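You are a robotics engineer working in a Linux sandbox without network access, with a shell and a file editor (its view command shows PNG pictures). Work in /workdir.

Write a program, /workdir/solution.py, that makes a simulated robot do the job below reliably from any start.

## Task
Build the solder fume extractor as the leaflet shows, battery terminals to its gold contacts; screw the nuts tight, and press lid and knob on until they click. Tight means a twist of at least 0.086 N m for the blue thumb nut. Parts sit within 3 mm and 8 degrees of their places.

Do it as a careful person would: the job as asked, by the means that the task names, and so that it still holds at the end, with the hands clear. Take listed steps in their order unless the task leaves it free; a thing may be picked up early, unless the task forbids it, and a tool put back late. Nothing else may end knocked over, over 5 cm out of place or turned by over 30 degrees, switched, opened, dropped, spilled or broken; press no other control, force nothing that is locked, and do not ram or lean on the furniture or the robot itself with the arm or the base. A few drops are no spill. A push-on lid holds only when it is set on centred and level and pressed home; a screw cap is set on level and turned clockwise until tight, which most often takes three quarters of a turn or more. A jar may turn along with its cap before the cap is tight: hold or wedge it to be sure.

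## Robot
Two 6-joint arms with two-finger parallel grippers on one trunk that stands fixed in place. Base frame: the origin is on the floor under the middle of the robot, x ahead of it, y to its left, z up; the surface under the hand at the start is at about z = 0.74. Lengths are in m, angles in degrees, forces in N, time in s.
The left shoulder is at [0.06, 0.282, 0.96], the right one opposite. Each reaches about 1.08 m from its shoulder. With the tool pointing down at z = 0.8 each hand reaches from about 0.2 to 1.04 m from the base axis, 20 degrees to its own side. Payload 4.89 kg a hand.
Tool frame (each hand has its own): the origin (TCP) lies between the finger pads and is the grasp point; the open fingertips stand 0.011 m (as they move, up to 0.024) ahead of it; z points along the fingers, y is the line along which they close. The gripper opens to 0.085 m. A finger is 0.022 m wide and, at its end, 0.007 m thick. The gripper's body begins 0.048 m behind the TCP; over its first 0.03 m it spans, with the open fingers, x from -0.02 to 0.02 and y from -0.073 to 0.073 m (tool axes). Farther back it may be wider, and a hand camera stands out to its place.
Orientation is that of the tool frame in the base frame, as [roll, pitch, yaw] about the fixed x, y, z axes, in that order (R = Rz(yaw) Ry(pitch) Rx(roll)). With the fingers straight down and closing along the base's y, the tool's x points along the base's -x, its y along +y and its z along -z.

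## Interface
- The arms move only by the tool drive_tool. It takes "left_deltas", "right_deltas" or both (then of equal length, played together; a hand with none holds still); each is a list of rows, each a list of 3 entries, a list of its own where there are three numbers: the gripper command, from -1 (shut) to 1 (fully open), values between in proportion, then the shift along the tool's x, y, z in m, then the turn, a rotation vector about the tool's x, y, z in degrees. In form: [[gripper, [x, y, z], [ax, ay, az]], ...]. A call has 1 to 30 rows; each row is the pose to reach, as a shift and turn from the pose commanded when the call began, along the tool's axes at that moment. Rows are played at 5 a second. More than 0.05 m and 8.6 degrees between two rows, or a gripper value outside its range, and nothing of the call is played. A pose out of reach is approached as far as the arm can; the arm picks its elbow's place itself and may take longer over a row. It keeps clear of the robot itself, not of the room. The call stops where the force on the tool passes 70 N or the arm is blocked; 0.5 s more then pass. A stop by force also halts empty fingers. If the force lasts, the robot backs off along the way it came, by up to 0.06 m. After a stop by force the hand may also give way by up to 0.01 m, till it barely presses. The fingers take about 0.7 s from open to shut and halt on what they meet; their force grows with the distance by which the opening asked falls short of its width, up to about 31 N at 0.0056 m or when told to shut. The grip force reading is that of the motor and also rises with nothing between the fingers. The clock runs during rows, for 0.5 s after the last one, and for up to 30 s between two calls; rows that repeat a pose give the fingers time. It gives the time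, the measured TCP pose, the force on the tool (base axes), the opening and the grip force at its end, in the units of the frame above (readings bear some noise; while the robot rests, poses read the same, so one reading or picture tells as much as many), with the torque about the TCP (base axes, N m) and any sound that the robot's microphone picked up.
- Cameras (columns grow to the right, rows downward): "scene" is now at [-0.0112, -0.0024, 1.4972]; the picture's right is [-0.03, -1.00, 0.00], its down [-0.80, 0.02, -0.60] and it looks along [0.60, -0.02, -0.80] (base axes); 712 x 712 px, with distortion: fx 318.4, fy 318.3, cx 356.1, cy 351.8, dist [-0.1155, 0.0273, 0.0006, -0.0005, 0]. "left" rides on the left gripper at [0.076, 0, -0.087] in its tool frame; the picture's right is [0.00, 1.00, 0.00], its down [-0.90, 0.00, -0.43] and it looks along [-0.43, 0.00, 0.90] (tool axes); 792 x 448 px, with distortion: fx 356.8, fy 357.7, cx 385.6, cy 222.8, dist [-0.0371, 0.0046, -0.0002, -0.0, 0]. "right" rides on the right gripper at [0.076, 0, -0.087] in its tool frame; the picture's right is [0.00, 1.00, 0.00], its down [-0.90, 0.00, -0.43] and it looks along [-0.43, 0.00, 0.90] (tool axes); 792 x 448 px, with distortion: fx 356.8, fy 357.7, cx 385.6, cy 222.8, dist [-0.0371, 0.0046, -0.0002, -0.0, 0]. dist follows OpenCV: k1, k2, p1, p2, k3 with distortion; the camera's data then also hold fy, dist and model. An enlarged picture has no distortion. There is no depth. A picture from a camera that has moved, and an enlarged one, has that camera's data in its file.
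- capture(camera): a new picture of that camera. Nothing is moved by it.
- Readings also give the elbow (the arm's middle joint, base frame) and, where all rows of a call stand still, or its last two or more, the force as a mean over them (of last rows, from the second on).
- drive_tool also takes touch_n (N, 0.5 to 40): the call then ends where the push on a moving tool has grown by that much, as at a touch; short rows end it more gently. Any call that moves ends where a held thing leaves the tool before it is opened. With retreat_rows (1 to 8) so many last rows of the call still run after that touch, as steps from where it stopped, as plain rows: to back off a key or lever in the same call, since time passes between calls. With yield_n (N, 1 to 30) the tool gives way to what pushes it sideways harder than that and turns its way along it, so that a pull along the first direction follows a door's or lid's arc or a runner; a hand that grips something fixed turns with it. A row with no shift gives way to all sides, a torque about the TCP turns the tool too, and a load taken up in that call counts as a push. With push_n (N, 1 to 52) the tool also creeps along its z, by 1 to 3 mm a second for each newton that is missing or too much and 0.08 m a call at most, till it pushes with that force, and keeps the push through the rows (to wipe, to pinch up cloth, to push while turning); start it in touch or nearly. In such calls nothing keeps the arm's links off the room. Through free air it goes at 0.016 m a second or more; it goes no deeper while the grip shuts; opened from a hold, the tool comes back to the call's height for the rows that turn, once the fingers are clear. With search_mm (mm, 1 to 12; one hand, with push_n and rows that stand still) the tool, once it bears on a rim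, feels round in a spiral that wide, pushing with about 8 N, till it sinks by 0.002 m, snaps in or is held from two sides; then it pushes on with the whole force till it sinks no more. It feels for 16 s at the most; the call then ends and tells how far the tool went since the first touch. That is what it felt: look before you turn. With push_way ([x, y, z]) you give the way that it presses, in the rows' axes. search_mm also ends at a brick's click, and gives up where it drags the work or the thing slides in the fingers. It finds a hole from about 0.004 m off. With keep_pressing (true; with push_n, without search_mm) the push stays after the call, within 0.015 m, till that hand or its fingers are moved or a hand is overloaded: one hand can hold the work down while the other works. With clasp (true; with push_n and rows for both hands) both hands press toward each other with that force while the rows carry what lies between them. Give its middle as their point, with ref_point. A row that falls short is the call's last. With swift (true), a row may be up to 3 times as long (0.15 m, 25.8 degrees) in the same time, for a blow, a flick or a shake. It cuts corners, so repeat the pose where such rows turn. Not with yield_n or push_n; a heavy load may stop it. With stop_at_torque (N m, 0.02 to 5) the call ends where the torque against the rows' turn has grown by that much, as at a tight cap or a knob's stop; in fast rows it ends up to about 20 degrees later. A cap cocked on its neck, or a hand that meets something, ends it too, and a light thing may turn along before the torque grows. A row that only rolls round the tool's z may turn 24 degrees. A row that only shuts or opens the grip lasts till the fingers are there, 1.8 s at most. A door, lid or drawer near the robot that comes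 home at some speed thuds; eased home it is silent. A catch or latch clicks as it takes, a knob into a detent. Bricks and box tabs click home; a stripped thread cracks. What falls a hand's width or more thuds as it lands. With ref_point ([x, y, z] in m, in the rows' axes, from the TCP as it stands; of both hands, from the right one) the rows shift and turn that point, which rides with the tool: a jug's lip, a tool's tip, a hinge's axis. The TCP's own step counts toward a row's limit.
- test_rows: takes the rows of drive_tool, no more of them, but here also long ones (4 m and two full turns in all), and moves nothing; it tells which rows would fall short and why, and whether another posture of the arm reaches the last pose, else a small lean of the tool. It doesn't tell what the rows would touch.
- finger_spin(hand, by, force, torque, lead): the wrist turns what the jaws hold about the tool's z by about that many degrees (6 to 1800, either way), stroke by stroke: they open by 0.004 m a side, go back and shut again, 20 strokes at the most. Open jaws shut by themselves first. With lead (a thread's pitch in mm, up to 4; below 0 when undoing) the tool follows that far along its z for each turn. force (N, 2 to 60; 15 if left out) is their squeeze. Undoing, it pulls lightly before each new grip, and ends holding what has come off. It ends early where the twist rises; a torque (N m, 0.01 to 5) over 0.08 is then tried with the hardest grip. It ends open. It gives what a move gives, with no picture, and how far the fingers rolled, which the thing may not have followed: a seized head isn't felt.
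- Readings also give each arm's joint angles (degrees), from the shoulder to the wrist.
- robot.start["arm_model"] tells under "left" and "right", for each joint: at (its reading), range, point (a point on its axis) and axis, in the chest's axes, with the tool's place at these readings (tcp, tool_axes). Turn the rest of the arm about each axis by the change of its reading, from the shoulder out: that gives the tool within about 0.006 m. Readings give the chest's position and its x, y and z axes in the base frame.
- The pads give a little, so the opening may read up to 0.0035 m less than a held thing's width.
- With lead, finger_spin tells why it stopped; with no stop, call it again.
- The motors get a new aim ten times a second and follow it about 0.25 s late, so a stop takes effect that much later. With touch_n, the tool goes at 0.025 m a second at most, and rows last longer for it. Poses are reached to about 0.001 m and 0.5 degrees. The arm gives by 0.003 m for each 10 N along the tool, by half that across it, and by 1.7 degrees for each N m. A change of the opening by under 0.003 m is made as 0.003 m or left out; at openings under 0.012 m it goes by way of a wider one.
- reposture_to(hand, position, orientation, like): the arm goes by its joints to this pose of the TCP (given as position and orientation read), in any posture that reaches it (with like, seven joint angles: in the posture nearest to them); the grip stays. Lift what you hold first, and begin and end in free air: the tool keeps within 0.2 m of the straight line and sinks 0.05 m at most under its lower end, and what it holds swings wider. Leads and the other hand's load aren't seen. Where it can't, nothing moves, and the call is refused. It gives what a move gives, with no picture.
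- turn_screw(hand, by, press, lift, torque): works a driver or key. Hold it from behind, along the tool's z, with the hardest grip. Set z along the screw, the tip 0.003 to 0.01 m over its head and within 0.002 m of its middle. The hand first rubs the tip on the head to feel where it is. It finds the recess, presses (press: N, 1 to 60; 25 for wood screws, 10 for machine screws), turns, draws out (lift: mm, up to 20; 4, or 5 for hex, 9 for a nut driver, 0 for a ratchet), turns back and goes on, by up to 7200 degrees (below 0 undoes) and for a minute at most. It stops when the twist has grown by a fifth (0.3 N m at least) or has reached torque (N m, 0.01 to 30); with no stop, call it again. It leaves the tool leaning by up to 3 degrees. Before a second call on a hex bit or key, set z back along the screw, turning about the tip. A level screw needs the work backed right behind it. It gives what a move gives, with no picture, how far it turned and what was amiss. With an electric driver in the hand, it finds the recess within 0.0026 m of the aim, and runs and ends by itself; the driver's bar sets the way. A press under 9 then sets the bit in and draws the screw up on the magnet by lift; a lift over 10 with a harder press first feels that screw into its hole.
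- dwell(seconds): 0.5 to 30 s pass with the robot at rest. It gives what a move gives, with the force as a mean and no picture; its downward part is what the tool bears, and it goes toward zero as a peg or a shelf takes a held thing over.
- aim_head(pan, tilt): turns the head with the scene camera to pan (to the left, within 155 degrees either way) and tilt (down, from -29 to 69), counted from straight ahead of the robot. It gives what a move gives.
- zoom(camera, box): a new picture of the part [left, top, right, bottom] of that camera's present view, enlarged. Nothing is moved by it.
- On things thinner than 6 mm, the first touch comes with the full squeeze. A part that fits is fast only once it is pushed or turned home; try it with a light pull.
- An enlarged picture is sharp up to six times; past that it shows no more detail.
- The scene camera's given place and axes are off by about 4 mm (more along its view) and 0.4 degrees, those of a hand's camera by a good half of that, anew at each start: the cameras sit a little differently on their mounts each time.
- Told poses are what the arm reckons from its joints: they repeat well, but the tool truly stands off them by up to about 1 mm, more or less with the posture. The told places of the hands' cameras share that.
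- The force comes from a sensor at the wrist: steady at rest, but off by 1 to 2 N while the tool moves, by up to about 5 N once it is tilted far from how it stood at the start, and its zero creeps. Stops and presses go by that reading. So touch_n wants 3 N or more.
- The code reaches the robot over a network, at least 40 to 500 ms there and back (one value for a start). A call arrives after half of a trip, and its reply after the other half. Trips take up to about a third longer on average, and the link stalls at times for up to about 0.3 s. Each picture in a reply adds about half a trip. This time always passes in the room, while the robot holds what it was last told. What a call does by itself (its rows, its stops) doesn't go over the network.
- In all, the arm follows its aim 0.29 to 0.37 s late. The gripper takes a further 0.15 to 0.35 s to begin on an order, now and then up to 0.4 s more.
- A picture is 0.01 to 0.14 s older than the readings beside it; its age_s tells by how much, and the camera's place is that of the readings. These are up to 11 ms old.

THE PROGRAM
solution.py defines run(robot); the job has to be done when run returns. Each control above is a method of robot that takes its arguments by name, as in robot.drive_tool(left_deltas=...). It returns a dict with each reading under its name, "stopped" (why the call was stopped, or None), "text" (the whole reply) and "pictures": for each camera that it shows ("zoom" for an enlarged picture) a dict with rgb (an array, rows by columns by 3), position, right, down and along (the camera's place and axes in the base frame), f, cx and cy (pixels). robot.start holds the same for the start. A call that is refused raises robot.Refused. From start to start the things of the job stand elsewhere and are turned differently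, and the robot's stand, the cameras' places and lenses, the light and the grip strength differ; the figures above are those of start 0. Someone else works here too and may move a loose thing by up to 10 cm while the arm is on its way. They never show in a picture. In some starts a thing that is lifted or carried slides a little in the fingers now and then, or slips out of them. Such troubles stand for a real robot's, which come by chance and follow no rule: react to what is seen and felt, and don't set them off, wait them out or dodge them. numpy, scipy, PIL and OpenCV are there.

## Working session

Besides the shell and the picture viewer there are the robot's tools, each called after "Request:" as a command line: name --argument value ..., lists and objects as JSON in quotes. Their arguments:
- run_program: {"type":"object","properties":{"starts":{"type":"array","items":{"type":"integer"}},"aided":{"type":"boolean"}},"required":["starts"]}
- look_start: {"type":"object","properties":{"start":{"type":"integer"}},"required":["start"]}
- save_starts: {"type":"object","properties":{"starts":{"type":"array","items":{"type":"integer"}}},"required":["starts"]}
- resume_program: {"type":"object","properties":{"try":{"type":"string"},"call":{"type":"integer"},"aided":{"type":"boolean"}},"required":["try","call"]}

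Start 0 reads:
time: 0.0
left_position: [0.6095, 0.2864, 1.0137]
left_orientation: [180.0, 0.0, 180.0]
left_contact_force: [0.0, 0.0, 0.0]
left_ft_torque: [0.0, 0.0, 0.0]
left_opening: 0.0852
left_grip_force: 0.1
left_joint angles: [-0.1, 10.4, 0.0, 97.7, 108.2, 90.0, -0.1]
left_elbow: [0.1371, 0.413, 1.3778]
right_position: [0.6205, -0.2362, 1.0189]
right_orientation: [-180.0, 0.0, 180.0]
right_contact_force: [0.0, 0.0, 0.0]
right_ft_torque: [0.0, 0.0, 0.0]
right_opening: 0.0852
right_grip_force: 0.1
right_joint angles: [5.0, 13.4, 0.0, 93.2, 106.6, 90.0, 5.0]
right_elbow: [0.158, -0.4042, 1.3731]
chest position: [-0.0002, 0.0001, 0.9599]
chest axes: [[1.0, 0.0, 0.0], [0.0, 1.0, 0.0], [0.0, 0.0, 1.0]]
head pan, tilt: [-1.8, 53.0]
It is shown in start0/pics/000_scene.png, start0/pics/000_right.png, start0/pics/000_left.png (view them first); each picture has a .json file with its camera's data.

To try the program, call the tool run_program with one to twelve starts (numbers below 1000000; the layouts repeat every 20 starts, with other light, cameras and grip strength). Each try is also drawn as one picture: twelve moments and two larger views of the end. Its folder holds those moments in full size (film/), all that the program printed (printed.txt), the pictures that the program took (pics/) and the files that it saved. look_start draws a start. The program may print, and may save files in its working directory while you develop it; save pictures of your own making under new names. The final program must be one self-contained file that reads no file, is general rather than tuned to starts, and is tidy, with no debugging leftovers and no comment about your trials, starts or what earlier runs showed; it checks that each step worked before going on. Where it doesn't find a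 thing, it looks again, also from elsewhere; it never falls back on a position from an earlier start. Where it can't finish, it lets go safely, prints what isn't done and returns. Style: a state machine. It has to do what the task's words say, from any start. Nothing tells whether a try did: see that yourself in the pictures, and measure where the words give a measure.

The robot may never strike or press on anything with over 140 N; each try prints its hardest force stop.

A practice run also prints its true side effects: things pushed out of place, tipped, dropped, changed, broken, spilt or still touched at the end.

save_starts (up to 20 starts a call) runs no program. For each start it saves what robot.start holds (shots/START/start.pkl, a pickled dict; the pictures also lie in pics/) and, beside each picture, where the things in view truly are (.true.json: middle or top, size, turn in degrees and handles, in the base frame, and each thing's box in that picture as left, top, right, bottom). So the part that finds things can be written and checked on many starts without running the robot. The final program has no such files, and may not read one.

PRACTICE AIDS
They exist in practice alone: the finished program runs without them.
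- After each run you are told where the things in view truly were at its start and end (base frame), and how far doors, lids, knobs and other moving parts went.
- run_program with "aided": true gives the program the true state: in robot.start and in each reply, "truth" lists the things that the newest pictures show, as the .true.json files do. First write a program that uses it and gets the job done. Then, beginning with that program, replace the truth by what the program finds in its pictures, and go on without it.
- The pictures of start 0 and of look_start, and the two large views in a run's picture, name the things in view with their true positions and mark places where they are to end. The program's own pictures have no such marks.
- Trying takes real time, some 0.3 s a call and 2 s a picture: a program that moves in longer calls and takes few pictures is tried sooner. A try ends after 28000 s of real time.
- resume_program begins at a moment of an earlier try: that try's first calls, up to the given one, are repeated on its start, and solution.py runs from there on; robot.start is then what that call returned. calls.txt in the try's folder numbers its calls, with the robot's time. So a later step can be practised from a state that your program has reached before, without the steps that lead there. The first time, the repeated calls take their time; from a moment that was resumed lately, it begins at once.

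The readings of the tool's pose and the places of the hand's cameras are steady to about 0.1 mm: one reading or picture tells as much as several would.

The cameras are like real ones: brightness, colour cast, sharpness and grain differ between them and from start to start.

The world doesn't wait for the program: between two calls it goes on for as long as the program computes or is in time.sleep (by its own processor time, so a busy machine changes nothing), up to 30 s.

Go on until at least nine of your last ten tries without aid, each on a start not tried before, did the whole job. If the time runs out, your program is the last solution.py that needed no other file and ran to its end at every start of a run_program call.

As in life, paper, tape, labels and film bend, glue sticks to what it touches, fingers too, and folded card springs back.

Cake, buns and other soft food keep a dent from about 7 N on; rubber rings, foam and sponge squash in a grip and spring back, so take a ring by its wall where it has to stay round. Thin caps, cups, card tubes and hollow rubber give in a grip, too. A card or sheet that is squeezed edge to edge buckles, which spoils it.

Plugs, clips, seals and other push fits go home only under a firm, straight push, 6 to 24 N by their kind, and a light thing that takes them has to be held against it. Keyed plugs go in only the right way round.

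```bash
cd /workdir; ls -laR . | head -50; cat start0/pics/*.json; nproc; free -g; python3 -c "import numpy, scipy, cv2, PIL; print(numpy.__version__, scipy.__version__, cv2.__version__, PIL.__version__)"; python3 --version
```

```text
.:
total 16
drwxr-xr-x  4 agent agent 4096 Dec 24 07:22 .
drwxr-xr-x 22 root  root  4096 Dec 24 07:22 ..
drwxr-xr-x  2 agent agent 4096 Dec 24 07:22 pics
drwxr-xr-x  3 agent agent 4096 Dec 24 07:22 start0

./pics:
total 8
drwxr-xr-x 2 agent agent 4096 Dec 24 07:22 .
drwxr-xr-x 4 agent agent 4096 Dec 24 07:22 ..

./start0:
total 12
drwxr-xr-x 3 agent agent 4096 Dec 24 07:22 .
drwxr-xr-x 4 agent agent 4096 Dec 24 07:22 ..
drwxr-xr-x 2 agent agent 4096 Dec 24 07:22 pics

./start0/pics:
total 1548
drwxr-xr-x 2 agent agent   4096 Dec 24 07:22 .
drwxr-xr-x 3 agent agent   4096 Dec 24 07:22 ..
-rw-r--r-- 1 agent agent    270 Jan  1  1970 000_left.json
-rw-r--r-- 1 agent agent 493181 Jan  1  1970 000_left.png
-rw-r--r-- 1 agent agent    270 Jan  1  1970 000_right.json
-rw-r--r-- 1 agent agent 511258 Jan  1  1970 000_right.png
-rw-r--r-- 1 agent agent    277 Jan  1  1970 000_scene.json
-rw-r--r-- 1 agent agent 554846 Jan  1  1970 000_scene.png
{"position": [0.535, 0.2857, 1.1005], "right": [0.0001, 1.0, -0.0017], "down": [0.903, 0.0006, 0.4298], "along": [0.4298, -0.0016, -0.903], "f": 356.8, "cx": 385.6, "cy": 222.8, "fy": 357.7, "dist": [-0.0371, 0.0046, -0.0002, -0.0, 0], "model": "radial", "age_s": 0.099}{"position": [0.5448, -0.2355, 1.1069], "right": [0.0001, 1.0, -0.0009], "down": [0.9029, 0.0002, 0.43], "along": [0.43, -0.0009, -0.9029], "f": 356.8, "cx": 385.6, "cy": 222.8, "fy": 357.7, "dist": [-0.0371, 0.0046, -0.0002, -0.0, 0], "model": "radial", "age_s": 0.112}{"position": [-0.0112, -0.0024, 1.4972], "right": [-0.031, -0.9995, 0.0], "down":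 [-0.7984, 0.0248, -0.6016], "along": [0.6013, -0.0186, -0.7988], "f": 318.4, "cx": 356.1, "cy": 351.8, "fy": 318.3, "dist": [-0.1155, 0.0273, 0.0006, -0.0005, 0], "model": "radial", "age_s": 0.1}2
               total        used        free      shared  buff/cache   available
Mem:               3           0           3           0           0           3
Swap:              0           0           0
2.3.5 1.16.1 4.12.0 12.3.0
Python 3.13.15
```

View /workdir/start0/pics/000_scene.png

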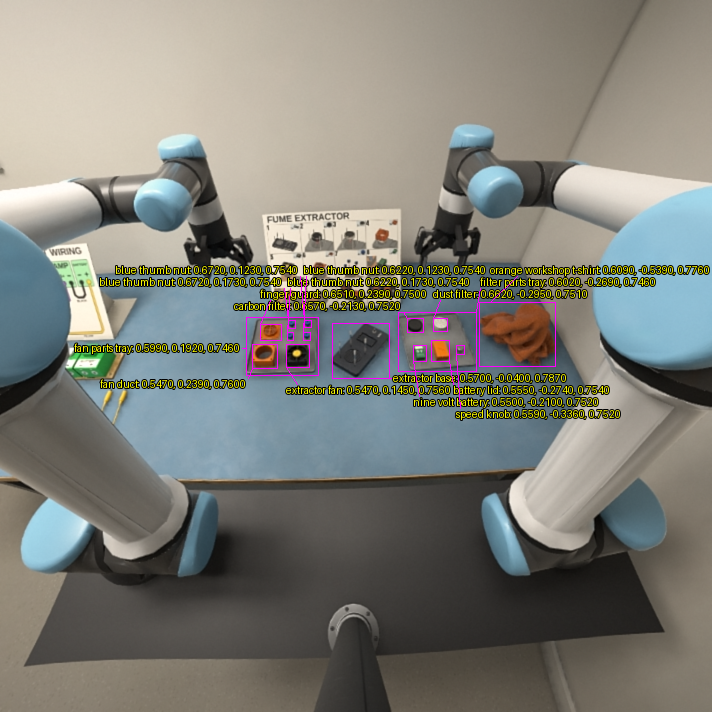

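View /workdir/start0/pics/000_right.png

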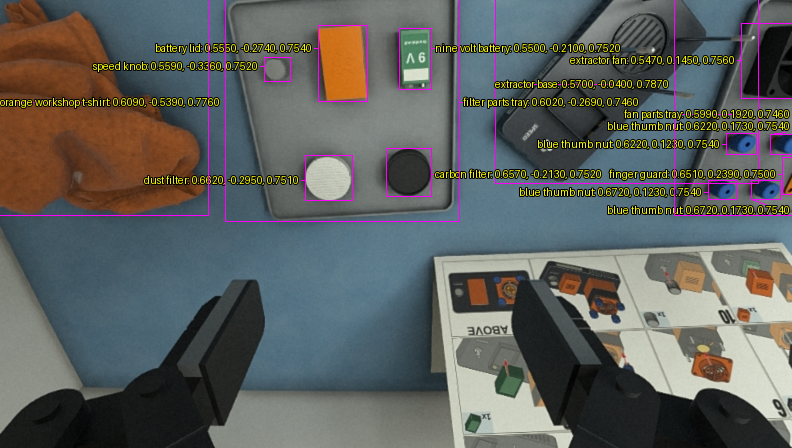

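View /workdir/start0/pics/000_left.png

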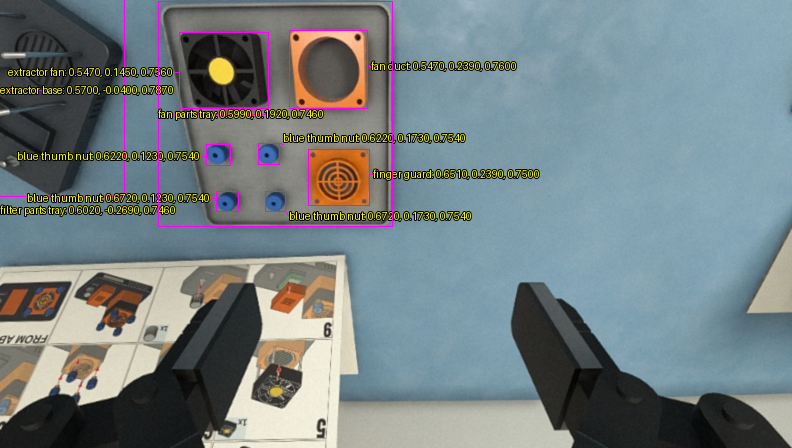

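Request:
save_starts --starts '[0,1,2,3,4,5,6,7,8,9,10,11,12,13,14,15,16,17,18,19]'

```text
shots/0: start.pkl, pics/000_scene.true.json, pics/000_right.true.json, pics/000_left.true.json
shots/1: start.pkl, pics/000_scene.true.json, pics/000_right.true.json, pics/000_left.true.json
shots/2: start.pkl, pics/000_scene.true.json, pics/000_right.true.json, pics/000_left.true.json
shots/3: start.pkl, pics/000_scene.true.json, pics/000_right.true.json, pics/000_left.true.json
shots/4: start.pkl, pics/000_scene.true.json, pics/000_right.true.json, pics/000_left.true.json
shots/5: start.pkl, pics/000_scene.true.json, pics/000_right.true.json, pics/000_left.true.json
shots/6: start.pkl, pics/000_scene.true.json, pics/000_right.true.json, pics/000_left.true.json
shots/7: start.pkl, pics/000_scene.true.json, pics/000_right.true.json, pics/000_left.true.json
shots/8: start.pkl, pics/000_scene.true.json, pics/000_right.true.json, pics/000_left.true.json
shots/9: start.pkl, pics/000_scene.true.json, pics/000_right.true.json, pics/000_left.true.json
shots/10: start.pkl, pics/000_scene.true.json, pics/000_right.true.json, pics/000_left.true.json
shots/11: start.pkl, pics/000_scene.true.json, pics/000_right.true.json, pics/000_left.true.json
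shots/12: start.pkl, pics/000_scene.true.json, pics/000_right.true.json, pics/000_left.true.json
shots/13: start.pkl, pics/000_scene.true.json, pics/000_right.true.json, pics/000_left.true.json
shots/14: start.pkl, pics/000_scene.true.json, pics/000_right.true.json, pics/000_left.true.json
shots/15: start.pkl, pics/000_scene.true.json, pics/000_right.true.json, pics/000_left.true.json
shots/16: start.pkl, pics/000_scene.true.json, pics/000_right.true.json, pics/000_left.true.json
shots/17: start.pkl, pics/000_scene.true.json, pics/000_right.true.json, pics/000_left.true.json
shots/18: start.pkl, pics/000_scene.true.json, pics/000_right.true.json, pics/000_left.true.json
shots/19: start.pkl, pics/000_scene.true.json, pics/000_right.true.json, pics/000_left.true.json
```

```bash
cd /workdir; cat > solution.py <<'EOF'
import numpy as np
from PIL import Image
def run(robot):
    s = robot.start
    print({k:(v if k not in('pictures',) else list(v)) for k,v in s.items()})
    for k,p in s['pictures'].items():
        print(k, {a:(b if a!='rgb' else b.shape) for a,b in p.items()})
    r = robot.zoom(camera='scene', box=[255,200,415,320])
    print(r['text'])
    print({a:(b if a!='rgb' else b.shape) for a,b in r['pictures']['zoom'].items()})
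    r = robot.zoom(camera='scene', box=[260,205,340,275])
    r = robot.zoom(camera='scene', box=[330,205,410,275])
    r = robot.zoom(camera='scene', box=[260,255,340,325])
    r = robot.zoom(camera='scene', box=[330,255,410,325])
    r = robot.zoom(camera='scene', box=[320,310,400,390])
    r = robot.zoom(camera='scene', box=[240,300,330,390])
    r = robot.zoom(camera='scene', box=[390,300,480,390])
EOF
```

```text
(no output)
```

```bash
cd /workdir; ls; cat solution.py; cat shots/0/pics/000_scene.true.json; echo; cat shots/0/pics/000_left.true.json
```

```text
pics
shots
solution.py
start0
import numpy as np
from PIL import Image
def run(robot):
    s = robot.start
    print({k:(v if k not in('pictures',) else list(v)) for k,v in s.items()})
    for k,p in s['pictures'].items():
        print(k, {a:(b if a!='rgb' else b.shape) for a,b in p.items()})
    r = robot.zoom(camera='scene', box=[255,200,415,320])
    print(r['text'])
    print({a:(b if a!='rgb' else b.shape) for a,b in r['pictures']['zoom'].items()})
    r = robot.zoom(camera='scene', box=[260,205,340,275])
    r = robot.zoom(camera='scene', box=[330,205,410,275])
    r = robot.zoom(camera='scene', box=[260,255,340,325])
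    r = robot.zoom(camera='scene', box=[330,255,410,325])
    r = robot.zoom(camera='scene', box=[320,310,400,390])
    r = robot.zoom(camera='scene', box=[240,300,330,390])
    r = robot.zoom(camera='scene', box=[390,300,480,390])
{"time_s": 0.0, "things": [{"name": "extractor base", "centre": [0.57, -0.04, 0.787], "size": [0.176, 0.092, 0.094], "yaw": -37.0, "tilt": 0, "foot_top_z": [0.74, 0.834], "box": [332, 323, 389, 378]}, {"name": "carbon filter", "centre": [0.657, -0.213, 0.752], "size": [0.046, 0.046, 0.016], "yaw": -86.0, "tilt": 0, "foot_top_z": [0.744, 0.76], "box": [407, 318, 423, 332]}, {"name": "dust filter", "centre": [0.662, -0.295, 0.751], "size": [0.046, 0.046, 0.015], "yaw": -86.0, "tilt": 0, "foot_top_z": [0.744, 0.759], "box": [433, 318, 447, 331]}, {"name": "fan duct", "centre": [0.547, 0.239, 0.76], "size": [0.06, 0.06, 0.032], "yaw": -90.0, "tilt": 0, "foot_top_z": [0.744, 0.776], "box": [252, 344, 277, 368]}, {"name": "extractor fan", "centre": [0.547, 0.145, 0.756], "size": [0.06, 0.06, 0.025], "yaw": -90.0, "tilt": 0, "foot_top_z": [0.744, 0.769], "box": [286, 344, 309, 367]}, {"name": "finger guard", "centre": [0.651, 0.239, 0.75], "size": [0.06, 0.06, 0.013], "yaw": -90.0, "tilt": 0, "foot_top_z": [0.744, 0.757], "box": [260, 324, 281, 340]}, {"name": "nine volt battery", "centre": [0.55, -0.21, 0.752], "size": [0.026, 0.048, 0.017], "yaw": -86.0, "tilt": 0, "foot_top_z": [0.744, 0.761], "box": [413, 345, 426, 361]}, {"name": "battery lid", "centre": [0.555, -0.274, 0.754], "size": [0.036, 0.059, 0.021], "yaw": -86.0, "tilt": 0, "foot_top_z": [0.744, 0.765], "box": [431, 340, 449, 361]}, {"name": "speed knob", "centre": [0.559, -0.336, 0.752], "size": [0.02, 0.02, 0.017], "yaw": -86.0, "tilt": 0, "foot_top_z": [0.744, 0.761], "box": [456, 345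, 464, 354]}, {"name": "blue thumb nut", "centre": [0.622, 0.173, 0.754], "size": [0.018, 0.018, 0.02], "yaw": -90.0, "tilt": 0, "foot_top_z": [0.744, 0.764], "box": [287, 332, 293, 340]}, {"name": "blue thumb nut", "centre": [0.672, 0.173, 0.754], "size": [0.018, 0.018, 0.02], "yaw": -90.0, "tilt": 0, "foot_top_z": [0.744, 0.764], "box": [288, 320, 295, 328]}, {"name": "blue thumb nut", "centre": [0.622, 0.123, 0.754], "size": [0.018, 0.018, 0.02], "yaw": -90.0, "tilt": 0, "foot_top_z": [0.744, 0.764], "box": [303, 332, 310, 340]}, {"name": "blue thumb nut", "centre": [0.672, 0.123, 0.754], "size": [0.018, 0.018, 0.02], "yaw": -90.0, "tilt": 0, "foot_top_z": [0.744, 0.764], "box": [304, 320, 311, 327]}, {"name": "filter parts tray", "centre": [0.602, -0.269, 0.746], "size": [0.2, 0.21, 0.012], "yaw": -86.0, "tilt": 0, "foot_top_z": [0.74, 0.752], "box": [398, 312, 476, 371]}, {"name": "fan parts tray", "centre": [0.599, 0.192, 0.746], "size": [0.2, 0.21, 0.013], "yaw": -90.0, "tilt": 0, "foot_top_z": [0.74, 0.753], "box": [246, 317, 318, 375]}, {"name": "orange workshop t-shirt", "centre": [0.609, -0.539, 0.776], "corners": [[0.509, -0.512, 0.746], [0.545, -0.638, 0.749], [0.694, -0.577, 0.75], [0.677, -0.431, 0.744]], "top_z": 0.868, "own_corners": [[0.613, -0.458, 0.742], [0.632, -0.534, 0.741], [0.511, -0.555, 0.741], [0.682, -0.478, 0.743]], "lies_open": 0.17, "neck": [0.557, -0.629, 0.742], "box": [479, 302, 555, 366]}]}
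{"time_s": 0.0, "things": [{"name": "extractor base", "centre": [0.57, -0.04, 0.787], "size": [0.176, 0.092, 0.094], "yaw": -37.0, "tilt": 0, "foot_top_z": [0.74, 0.834], "box": [-29, -15, 124, 196]}, {"name": "carbon filter", "centre": [0.657, -0.213, 0.752], "size": [0.046, 0.046, 0.016], "yaw": -86.0, "tilt": 0, "foot_top_z": [0.744, 0.76]}, {"name": "dust filter", "centre": [0.662, -0.295, 0.751], "size": [0.046, 0.046, 0.015], "yaw": -86.0, "tilt": 0, "foot_top_z": [0.744, 0.759]}, {"name": "fan duct", "centre": [0.547, 0.239, 0.76], "size": [0.06, 0.06, 0.032], "yaw": -90.0, "tilt": 0, "foot_top_z": [0.744, 0.776], "box": [289, 30, 367, 108]}, {"name": "extractor fan", "centre": [0.547, 0.145, 0.756], "size": [0.06, 0.06, 0.025], "yaw": -90.0, "tilt": 0, "foot_top_z": [0.744, 0.769], "box": [179, 32, 268, 108]}, {"name": "finger guard", "centre": [0.651, 0.239, 0.75], "size": [0.06, 0.06, 0.013], "yaw": -90.0, "tilt": 0, "foot_top_z": [0.744, 0.757], "box": [308, 149, 369, 205]}, {"name": "nine volt battery", "centre": [0.55, -0.21, 0.752], "size": [0.026, 0.048, 0.017], "yaw": -86.0, "tilt": 0, "foot_top_z": [0.744, 0.761]}, {"name": "battery lid", "centre": [0.555, -0.274, 0.754], "size": [0.036, 0.059, 0.021], "yaw": -86.0, "tilt": 0, "foot_top_z": [0.744, 0.765]}, {"name": "speed knob", "centre": [0.559, -0.336, 0.752], "size": [0.02, 0.02, 0.017], "yaw": -86.0, "tilt": 0, "foot_top_z": [0.744, 0.761]}, {"name": "blue thumb nut", "centre": [0.622, 0.173, 0.754], "size": [0.018, 0.018, 0.02], "yaw": -90.0, "tilt": 0, "foot_top_z": [0.744, 0.764], "box": [258, 143, 279, 164]}, {"name": "blue thumb nut", "centre": [0.672, 0.173, 0.754], "size": [0.018, 0.018, 0.02], "yaw": -90.0, "tilt": 0, "foot_top_z": [0.744, 0.764], "box": [265, 191, 285, 211]}, {"name": "blue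 thumb nut", "centre": [0.622, 0.123, 0.754], "size": [0.018, 0.018, 0.02], "yaw": -90.0, "tilt": 0, "foot_top_z": [0.744, 0.764], "box": [206, 144, 230, 165]}, {"name": "blue thumb nut", "centre": [0.672, 0.123, 0.754], "size": [0.018, 0.018, 0.02], "yaw": -90.0, "tilt": 0, "foot_top_z": [0.744, 0.764], "box": [216, 191, 238, 211]}, {"name": "filter parts tray", "centre": [0.602, -0.269, 0.746], "size": [0.2, 0.21, 0.012], "yaw": -86.0, "tilt": 0, "foot_top_z": [0.74, 0.752], "box": [-29, 182, -11, 224]}, {"name": "fan parts tray", "centre": [0.599, 0.192, 0.746], "size": [0.2, 0.21, 0.013], "yaw": -90.0, "tilt": 0, "foot_top_z": [0.74, 0.753], "box": [158, 1, 392, 226]}, {"name": "orange workshop t-shirt", "centre": [0.609, -0.539, 0.776], "corners": [[0.509, -0.512, 0.746], [0.545, -0.638, 0.749], [0.694, -0.577, 0.75], [0.677, -0.431, 0.744]], "top_z": 0.868, "own_corners": [[0.613, -0.458, 0.742], [0.632, -0.534, 0.741], [0.511, -0.555, 0.741], [0.682, -0.478, 0.743]], "lies_open": 0.17, "neck": [0.557, -0.629, 0.742]}]}
```

Request:
run_program --starts '[0]' --aided true

```text
start 0: the program ran to its end; ended at 1 s after 8 calls; force stops 0; side effects: none; picture: runs/002_start0/film.png
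truly, at the start (base frame, m): extractor base middle [0.57, -0.04, 0.787], turned -37.0 degrees; carbon filter middle [0.657, -0.213, 0.752], turned -86.0 degrees; dust filter middle [0.662, -0.295, 0.751], turned -86.0 degrees; fan duct middle [0.547, 0.239, 0.76], turned -90.0 degrees; extractor fan middle [0.547, 0.145, 0.756], turned -90.0 degrees; finger guard middle [0.651, 0.239, 0.75], turned -90.0 degrees; nine volt battery middle [0.55, -0.21, 0.752], turned -86.0 degrees; battery lid middle [0.555, -0.274, 0.754], turned -86.0 degrees; speed knob middle [0.559, -0.336, 0.752], turned -86.0 degrees; blue thumb nut middle [0.622, 0.173, 0.754], turned -90.0 degrees; blue thumb nut middle [0.672, 0.173, 0.754], turned -90.0 degrees; blue thumb nut middle [0.622, 0.123, 0.754], turned -90.0 degrees; blue thumb nut middle [0.672, 0.123, 0.754], turned -90.0 degrees; filter parts tray middle [0.602, -0.269, 0.746], turned -86.0 degrees; fan parts tray middle [0.599, 0.192, 0.746], turned -90.0 degrees; orange workshop t-shirt middle [0.609, -0.539, 0.776], its own corners (two of the hem, then the upper outer ends) [[0.613, -0.458, 0.742], [0.632, -0.534, 0.741], [0.511, -0.555, 0.741], [0.682, -0.478, 0.743]], the middle of its top edge [0.557, -0.629, 0.742], 17% lying open
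truly, at the end (base frame, m): extractor base middle [0.57, -0.04, 0.787], turned -37.0 degrees; carbon filter middle [0.657, -0.213, 0.752], turned -86.0 degrees; dust filter middle [0.662, -0.295, 0.751], turned -86.0 degrees; fan duct middle [0.547, 0.239, 0.76], turned -90.0 degrees; extractor fan middle [0.547, 0.145, 0.756], turned -90.0 degrees; finger guard middle [0.651, 0.239, 0.75], turned -90.0 degrees; nine volt battery middle [0.55, -0.21, 0.752], turned -86.0 degrees; battery lid middle [0.555, -0.274, 0.754], turned -86.0 degrees; speed knob middle [0.559, -0.336, 0.752], turned -86.0 degrees; blue thumb nut middle [0.622, 0.173, 0.754], turned -90.0 degrees; blue thumb nut middle [0.672, 0.173, 0.754], turned -90.0 degrees; blue thumb nut middle [0.622, 0.123, 0.754], turned -90.0 degrees; blue thumb nut middle [0.672, 0.123, 0.754], turned -90.0 degrees; filter parts tray middle [0.602, -0.269, 0.746], turned -86.0 degrees; fan parts tray middle [0.599, 0.192, 0.746], turned -90.0 degrees; orange workshop t-shirt middle [0.609, -0.539, 0.776], its own corners (two of the hem, then the upper outer ends) [[0.613, -0.458, 0.742], [0.632, -0.534, 0.741], [0.511, -0.555, 0.741], [0.682, -0.478, 0.743]], the middle of its top edge [0.557, -0.629, 0.742], 17% lying open
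 [0.5095, 0.2864, 0.2957], [0.6095, 0.2865, 0.1958]], 'axis': [[0.0, 0.0, -1.0], [-0.001, 1.0, 0.0], [0.0, 0.0, 0.0], [-0.001, 1.0, 0.0], [0.001, -1.0, 0.0], [1.0, 0.001, 0.0003], [-0.0003, 0.0006, 1.0]], 'slides': [False, False, False, False, False, False, False], 'tcp': [0.6096, 0.2864, 0.0537], 'tool_axes': [[-1.0, 0.0001, -0.0003], [0.0001, 1.0, -0.0006], [0.0003, -0.0006, -1.0]]}, 'right': {'at': [5.02, 13.45, 0.0, 93.18, 106.63, 89.99, 5.02], 'range': [[-170.0, 170.0], [-95.0, 112.0], [0.0, 0.0], [2.0, 164.0], [-66.0, 273.0], [-170.0, 170.0], [-175.0, 175.0]], 'point': [[0.06, -0.42, 0.0], [0.0479, -0.2825, 0.0], [0.0479, -0.2825, 0.0], [0.1579, -0.4044, 0.4133], [0.532, -0.3715, 0.3012], [0.5209, -0.245, 0.3012], [0.6205, -0.2362, 0.2012]], 'axis': [[0.0, 0.0, 1.0], [-0.0876, 0.9962, 0.0], [0.0, 0.0, 0.0], [-0.0876, 0.9962, 0.0], [0.0876, -0.9962, 0.0], [-0.9962, -0.0876, 0.0], [0.0, 0.0001, -1.0]], 'slides': [False, False, False, False, False, False, False], 'tcp': [0.6205, -0.2362, 0.0591], 'tool_axes': [[-1.0, -0.0001, 0.0], [-0.0001, 1.0, 0.0001], [0.0, 0.0001, -1.0]]}}}
scene {'position': array([-0.0112, -0.0024,  1.4972]), 'right': array([-0.031 , -0.9995,  0.    ]), 'down': array([-0.7984,  0.0248, -0.6016]), 'along': array([ 0.6013, -0.0186, -0.7988]), 'f': 318.4, 'cx': 356.1, 'cy': 351.8, 'fy': 318.3, 'dist': array([-0.1155,  0.0273,  0.0006, -0.0005,  0.    ]), 'model': 'radial', 'age_s': 0.1, 'rgb': (712, 712, 3)}
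right {'position': array([ 0.5448, -0.2355,  1.1069]), 'right': array([ 1.e-04,  1.e+00, -9.e-04]), 'down': array([9.029e-01, 2.000e-04, 4.300e-01]), 'along': array([ 4.300e-01, -9.000e-04, -9.029e-01]), 'f': 356.8, 'cx': 385.6, 'cy': 222.8, 'fy': 357.7, 'dist': array([-0.0371,  0.0046, -0.0002, -0.    ,  0.    ]), 'model': 'radial', 'age_s': 0.112, 'rgb': (448, 792, 3)}
left {'position': array([0.535 , 0.2857, 1.1005]), 'right': array([ 1.0e-04,  1.0e+00, -1.7e-03]), 'down': array([9.030e-01, 6.000e-04, 4.298e-01]), 'along': array([ 0.4298, -0.0016, -0.903 ]), 'f': 356.8, 'cx': 385.6, 'cy': 222.8, 'fy': 357.7, 'dist': array([-0.0371,  0.0046, -0.0002, -0.    ,  0.    ]), 'model': 'radial', 'age_s': 0.099, 'rgb': (448, 792, 3)}
4.30 times; it has an f, cx and cy of its own
{'position': array([-0.0112, -0.0024,  1.4972]), 'right': array([-0.031 , -0.9995,  0.    ]), 'down': array([-0.7984,  0.0248, -0.6016]), 'along': array([ 0.6013, -0.0186, -0.7988]), 'f': 1367.6, 'cx': 450.8, 'cy': 763.4, 'age_s': 0.113, 'rgb': (712, 712, 3)}
```

```bash
cd /workdir; ls -R runs | head -60; cat runs/002_start0/printed.txt | head -20 | cut -c1-6000; cat runs/002_start0/calls.txt
```

```text
runs:
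002_start0

runs/002_start0:
calls.txt
film
film.png
pics
printed.txt
solution.py

runs/002_start0/film:
00_0s.png
01_0s.png
02_0s.png
03_0s.png
04_0s.png
05_0s.png
06_1s.png
07_1s.png
08_1s.png
09_1s.png
10_1s.png
11_1s.png

runs/002_start0/pics:
000_left.json
000_left.png
000_right.json
000_right.png
000_scene.json
000_scene.png
001_zoom.json
001_zoom.png
002_zoom.json
002_zoom.png
003_zoom.json
003_zoom.png
004_zoom.json
004_zoom.png
005_zoom.json
005_zoom.png
006_zoom.json
006_zoom.png
007_zoom.json
007_zoom.png
008_zoom.json
008_zoom.png
{'stopped': None, 'text': 'time: 0.0\nleft_position: [0.6095, 0.2864, 1.0137]\nleft_orientation: [180.0, 0.0, 180.0]\nleft_contact_force: [0.0, 0.0, 0.0]\nleft_ft_torque: [0.0, 0.0, 0.0]\nleft_opening: 0.0852\nleft_grip_force: 0.1\nleft_joint angles: [-0.1, 10.4, 0.0, 97.7, 108.2, 90.0, -0.1]\nleft_elbow: [0.1371, 0.413, 1.3778]\nright_position: [0.6205, -0.2362, 1.0189]\nright_orientation: [-180.0, 0.0, 180.0]\nright_contact_force: [0.0, 0.0, 0.0]\nright_ft_torque: [0.0, 0.0, 0.0]\nright_opening: 0.0852\nright_grip_force: 0.1\nright_joint angles: [5.0, 13.4, 0.0, 93.2, 106.6, 90.0, 5.0]\nright_elbow: [0.158, -0.4042, 1.3731]\nchest position: [-0.0002, 0.0001, 0.9599]\nchest axes: [[1.0, 0.0, 0.0], [0.0, 1.0, 0.0], [0.0, 0.0, 1.0]]\nhead pan, tilt: [-1.8, 53.0]', 'time': 0.0, 'left_position': [0.6095, 0.2864, 1.0137], 'left_orientation': [180.0, 0.0, 180.0], 'left_contact_force': [0.0, 0.0, 0.0], 'left_ft_torque': [0.0, 0.0, 0.0], 'left_opening': 0.0852, 'left_grip_force': 0.1, 'left_joint angles': [-0.1, 10.4, 0.0, 97.7, 108.2, 90.0, -0.1], 'left_elbow': [0.1371, 0.413, 1.3778], 'right_position': [0.6205, -0.2362, 1.0189], 'right_orientation': [-180.0, 0.0, 180.0], 'right_contact_force': [0.0, 0.0, 0.0], 'right_ft_torque': [0.0, 0.0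, 0.0], 'right_opening': 0.0852, 'right_grip_force': 0.1, 'right_joint angles': [5.0, 13.4, 0.0, 93.2, 106.6, 90.0, 5.0], 'right_elbow': [0.158, -0.4042, 1.3731], 'chest position': [-0.0002, 0.0001, 0.9599], 'chest axes': [[1.0, 0.0, 0.0], [0.0, 1.0, 0.0], [0.0, 0.0, 1.0]], 'head pan, tilt': [-1.8, 53.0], 'truth': [{'name': 'extractor base', 'centre': [0.57, -0.04, 0.787], 'size': [0.176, 0.092, 0.094], 'yaw': -37.0, 'tilt': 0, 'foot_top_z': [0.74, 0.834]}, {'name': 'carbon filter', 'centre': [0.657, -0.213, 0.752], 'size': [0.046, 0.046, 0.016], 'yaw': -86.0, 'tilt': 0, 'foot_top_z': [0.744, 0.76]}, {'name': 'dust filter', 'centre': [0.662, -0.295, 0.751], 'size': [0.046, 0.046, 0.015], 'yaw': -86.0, 'tilt': 0, 'foot_top_z': [0.744, 0.759]}, {'name': 'fan duct', 'centre': [0.547, 0.239, 0.76], 'size': [0.06, 0.06, 0.032], 'yaw': -90.0, 'tilt': 0, 'foot_top_z': [0.744, 0.776]}, {'name': 'extractor fan', 'centre': [0.547, 0.145, 0.756], 'size': [0.06, 0.06, 0.025], 'yaw': -90.0, 'tilt': 0, 'foot_top_z': [0.744, 0.769]}, {'name': 'finger guard', 'centre': [0.651, 0.239, 0.75], 'size': [0.06, 0.06, 0.013], 'yaw': -90.0, 'tilt': 0, 'foot_top_z': [0.744, 0.757]}, {'name': 'nine volt battery', 'centre': [0.55, -0.21, 0.752], 'size': [0.026, 0.048, 0.017], 'yaw': -86.0, 'tilt': 0, 'foot_top_z': [0.744, 0.761]}, {'name': 'battery lid', 'centre': [0.555, -0.274, 0.754], 'size': [0.036, 0.059, 0.021], 'yaw': -86.0, 'tilt': 0, 'foot_top_z': [0.744, 0.765]}, {'name': 'speed knob', 'centre': [0.559, -0.336, 0.752], 'size': [0.02, 0.02, 0.017], 'yaw': -86.0, 'tilt': 0, 'foot_top_z': [0.744, 0.761]}, {'name': 'blue thumb nut', 'centre': [0.622, 0.173, 0.754], 'size': [0.018, 0.018, 0.02], 'yaw': -90.0, 'tilt': 0, 'foot_top_z': [0.744, 0.764]}, {'name': 'blue thumb nut', 'centre': [0.672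, 0.173, 0.754], 'size': [0.018, 0.018, 0.02], 'yaw': -90.0, 'tilt': 0, 'foot_top_z': [0.744, 0.764]}, {'name': 'blue thumb nut', 'centre': [0.622, 0.123, 0.754], 'size': [0.018, 0.018, 0.02], 'yaw': -90.0, 'tilt': 0, 'foot_top_z': [0.744, 0.764]}, {'name': 'blue thumb nut', 'centre': [0.672, 0.123, 0.754], 'size': [0.018, 0.018, 0.02], 'yaw': -90.0, 'tilt': 0, 'foot_top_z': [0.744, 0.764]}, {'name': 'filter parts tray', 'centre': [0.602, -0.269, 0.746], 'size': [0.2, 0.21, 0.012], 'yaw': -86.0, 'tilt': 0, 'foot_top_z': [0.74, 0.752]}, {'name': 'fan parts tray', 'centre': [0.599, 0.192, 0.746], 'size': [0.2, 0.21, 0.013], 'yaw': -90.0, 'tilt': 0, 'foot_top_z': [0.74, 0.753]}, {'name': 'orange workshop t-shirt', 'centre': [0.609, -0.539, 0.776], 'corners': [[0.509, -0.512, 0.746], [0.545, -0.638, 0.749], [0.694, -0.577, 0.75], [0.677, -0.431, 0.744]], 'top_z': 0.868, 'own_corners': [[0.613, -0.458, 0.742], [0.632, -0.534, 0.741], [0.511, -0.555, 0.741], [0.682, -0.478, 0.743]], 'lies_open': 0.17, 'neck': [0.557, -0.629, 0.742]}], 'pictures': ['scene', 'right', 'left'], 'arm_model': {'left': {'at': [-0.06, 10.43, 0.0, 97.74, 108.19, 89.96, -0.06], 'range': [[-170.0, 170.0], [-95.0, 112.0], [0.0, 0.0], [2.0, 164.0], [-66.0, 273.0], [-170.0, 170.0], [-175.0, 175.0]], 'point': [[0.06, 0.42, 0.0], [0.0601, 0.282, 0.0], [0.0601, 0.282, 0.0], [0.1369, 0.4131, 0.418], [0.5094, 0.4134, 0.2957], [0.5095, 0.2864, 0.2957], [0.6095, 0.2865, 0.1958]], 'axis': [[0.0, 0.0, -1.0], [-0.001, 1.0, 0.0], [0.0, 0.0, 0.0], [-0.001, 1.0, 0.0], [0.001, -1.0, 0.0], [1.0, 0.001, 0.0003], [-0.0003, 0.0006, 1.0]], 'slides': [False, False, False, False, False, False, False], 'tcp': [0.6096, 0.2864, 0.0537], 'tool_axes': [[-1.0, 0.0001, -0.0003], [0.0001, 1.0, -0.0006], [0.0003, -0.0006, -1.0]]}, 'right':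 {'at': [5.02, 13.45, 0.0, 93.18, 106.63, 89.99, 5.02], 'range': [[-170.0, 170.0], [-95.0, 112.0], [0.0, 0.0], [2.0, 164.0], [-66.0, 273.0], [-170.0, 170.0], [-175.0, 175.0]], 'point': [[0.06, -0.42, 0.0], [0.0479, -0.2825, 0.0], [0.0479, -0.2825, 0.0], [0.1579, -0.4044, 0.4133], [0.532, -0.3715, 0.3012], [0.5209, -0.245, 0.3012], [0.6205, -0.2362, 0.2012]], 'axis': [[0.0, 0.0, 1.0], [-0.0876, 0.9962, 0.0], [0.0, 0.0, 0.0], [-0.0876, 0.9962, 0.0], [0.0876, -0.9962, 0.0], [-0.9962, -0.0876, 0.0], [0.0, 0.0001, -1.0]], 'slides': [False, False, False, False, False, False, False], 'tcp': [0.6205, -0.2362, 0.0591], 'tool_axes': [[-1.0, -0.0001, 0.0], [-0.0001, 1.0, 0.0001], [0.0, 0.0001, -1.0]]}}}
scene {'position': array([-0.0112, -0.0024,  1.4972]), 'right': array([-0.031 , -0.9995,  0.    ]), 'down': array([-0.7984,  0.0248, -0.6016]), 'along': array([ 0.6013, -0.0186, -0.7988]), 'f': 318.4, 'cx': 356.1, 'cy': 351.8, 'fy': 318.3, 'dist': array([-0.1155,  0.0273,  0.0006, -0.0005,  0.    ]), 'model': 'radial', 'age_s': 0.1, 'rgb': (712, 712, 3)}
right {'position': array([ 0.5448, -0.2355,  1.1069]), 'right': array([ 1.e-04,  1.e+00, -9.e-04]), 'down': array([9.029e-01, 2.000e-04, 4.300e-01]), 'along': array([ 4.300e-01, -9.000e-04, -9.029e-01]), 'f': 356.8, 'cx': 385.6, 'cy': 222.8, 'fy': 357.7, 'dist': array([-0.0371,  0.0046, -0.0002, -0.    ,  0.    ]), 'model': 'radial', 'age_s': 0.112, 'rgb': (448, 792, 3)}
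left {'position': array([0.535 , 0.2857, 1.1005]), 'right': array([ 1.0e-04,  1.0e+00, -1.7e-03]), 'down': array([9.030e-01, 6.000e-04, 4.298e-01]), 'along': array([ 0.4298, -0.0016, -0.903 ]), 'f': 356.8, 'cx': 385.6, 'cy': 222.8, 'fy': 357.7, 'dist': array([-0.0371,  0.0046, -0.0002, -0.    ,  0.    ]), 'model': 'radial', 'age_s': 0.099, 'rgb': (448, 792, 3)}
4.30 times; it has an f, cx and cy of its own
{'position': array([-0.0112, -0.0024,  1.4972]), 'right': array([-0.031 , -0.9995,  0.    ]), 'down': array([-0.7984,  0.0248, -0.6016]), 'along': array([ 0.6013, -0.0186, -0.7988]), 'f': 1367.6, 'cx': 450.8, 'cy': 763.4, 'age_s': 0.113, 'rgb': (712, 712, 3)}
1 0.1 s zoom
2 0.2 s zoom
3 0.2 s zoom
4 0.3 s zoom
5 0.4 s zoom
6 0.5 s zoom
7 0.6 s zoom
8 0.7 s zoom
```

View /workdir/runs/002_start0/pics/001_zoom.png

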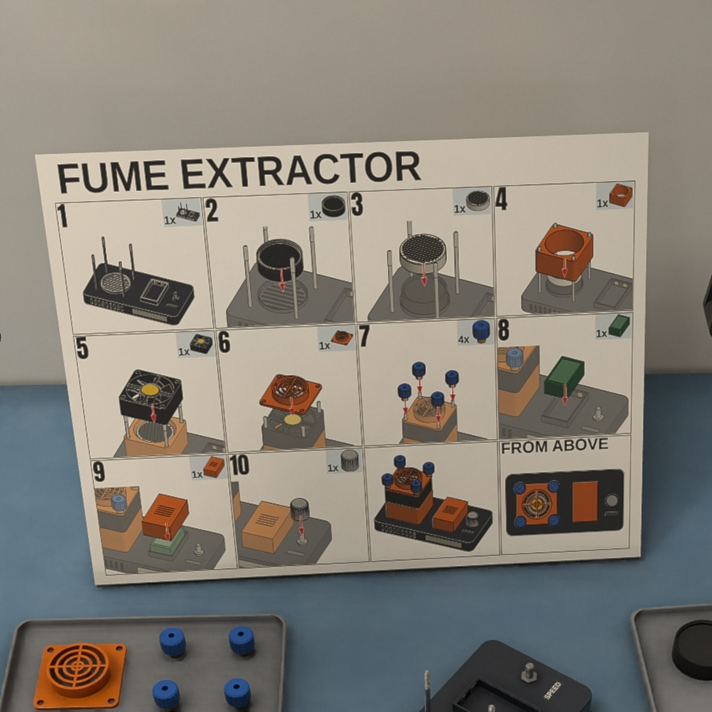

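View /workdir/runs/002_start0/pics/006_zoom.png

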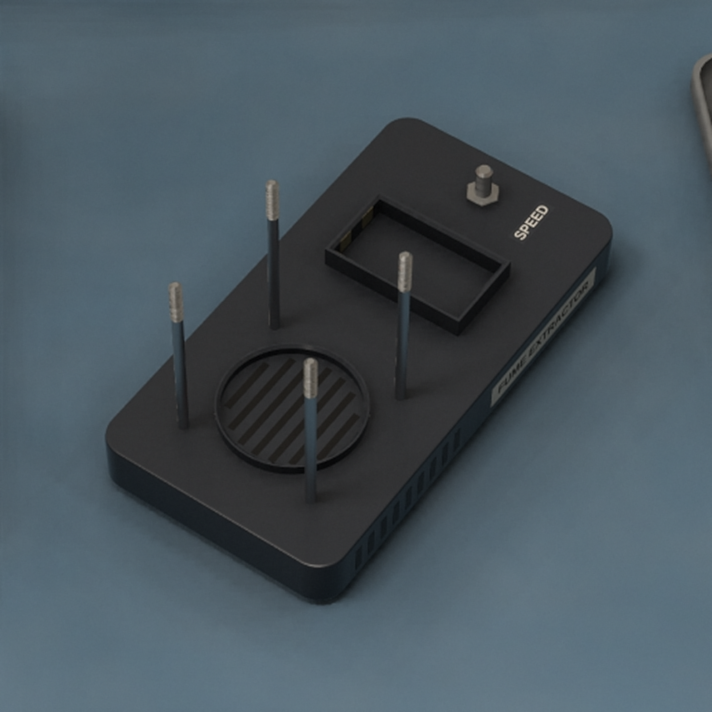

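View /workdir/runs/002_start0/film.png

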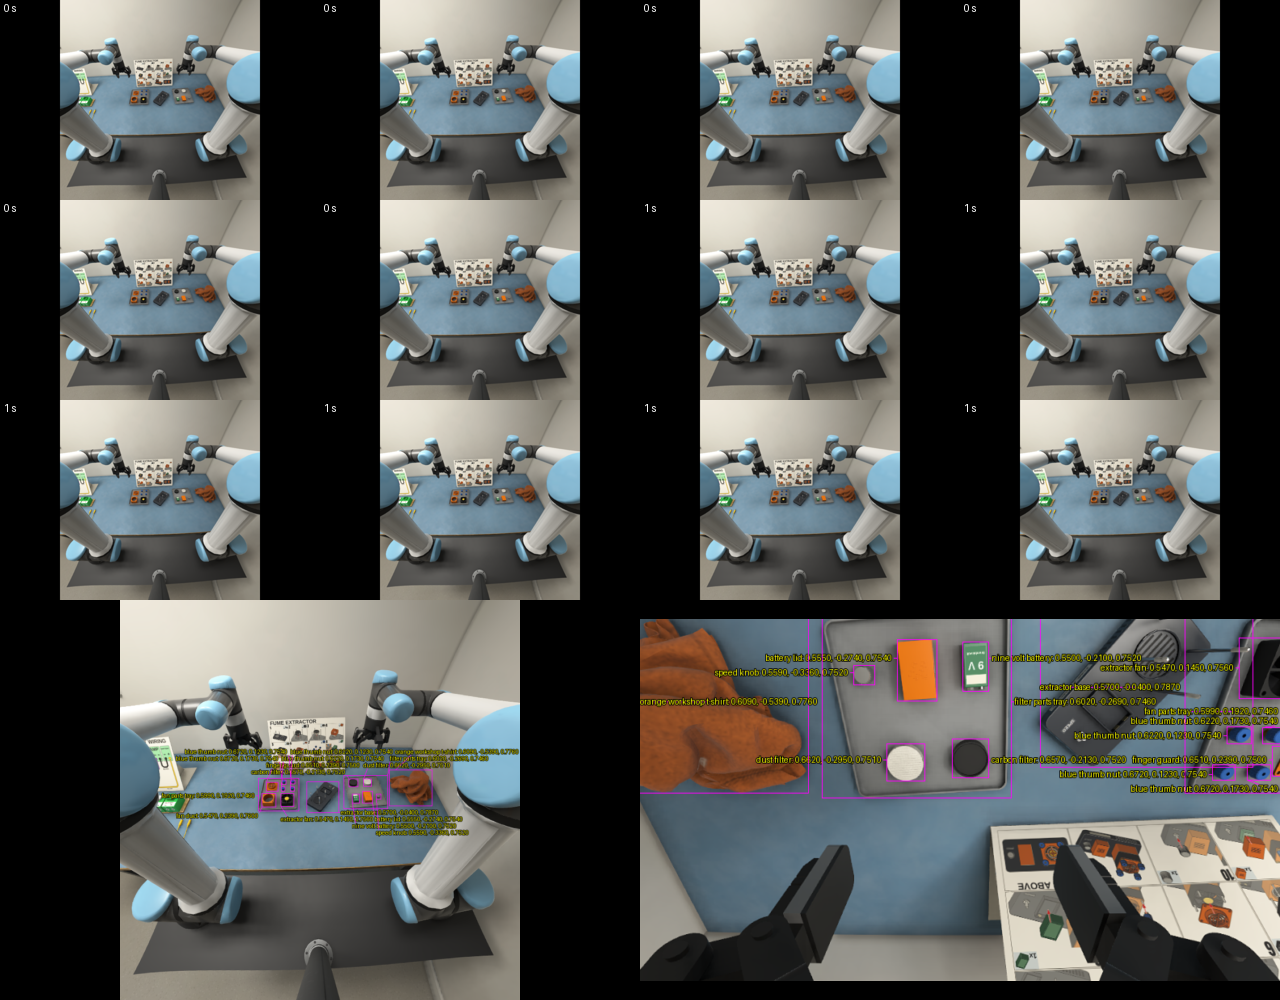

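```bash
cd /workdir; mkdir -p dev/v; python3 - <<'EOF'
from PIL import Image
d='runs/002_start0/pics/'
ims=[Image.open(d+f'00{i}_zoom.png') for i in (2,3,4,5)]
W=Image.new('RGB',(1424,1424))
for i,im in enumerate(ims): W.paste(im,((i%2)*712,(i//2)*712))
W.save('dev/v/leaf.png')
ims=[Image.open(d+f'00{i}_zoom.png') for i in (7,8)]
W=Image.new('RGB',(1424,712))
for i,im in enumerate(ims): W.paste(im,((i%2)*712,(i//2)*712))
W.save('dev/v/trays.png')
import pickle, numpy as np
for g in range(2):
    W=Image.new('RGB',(1600,1500))
    for i in range(10):
        s=pickle.load(open(f'shots/{g*10+i}/start.pkl','rb'))
        im=Image.fromarray(s['pictures']['scene']['rgb']).crop((156,230,556,430)).resize((800,400),Image.LANCZOS).crop((0,50,800,350))
        W.paste(im,((i%2)*800,(i//2)*300))
    W.save(f'dev/v/lay{g}.png')
EOF
```

```text
(no output)
```

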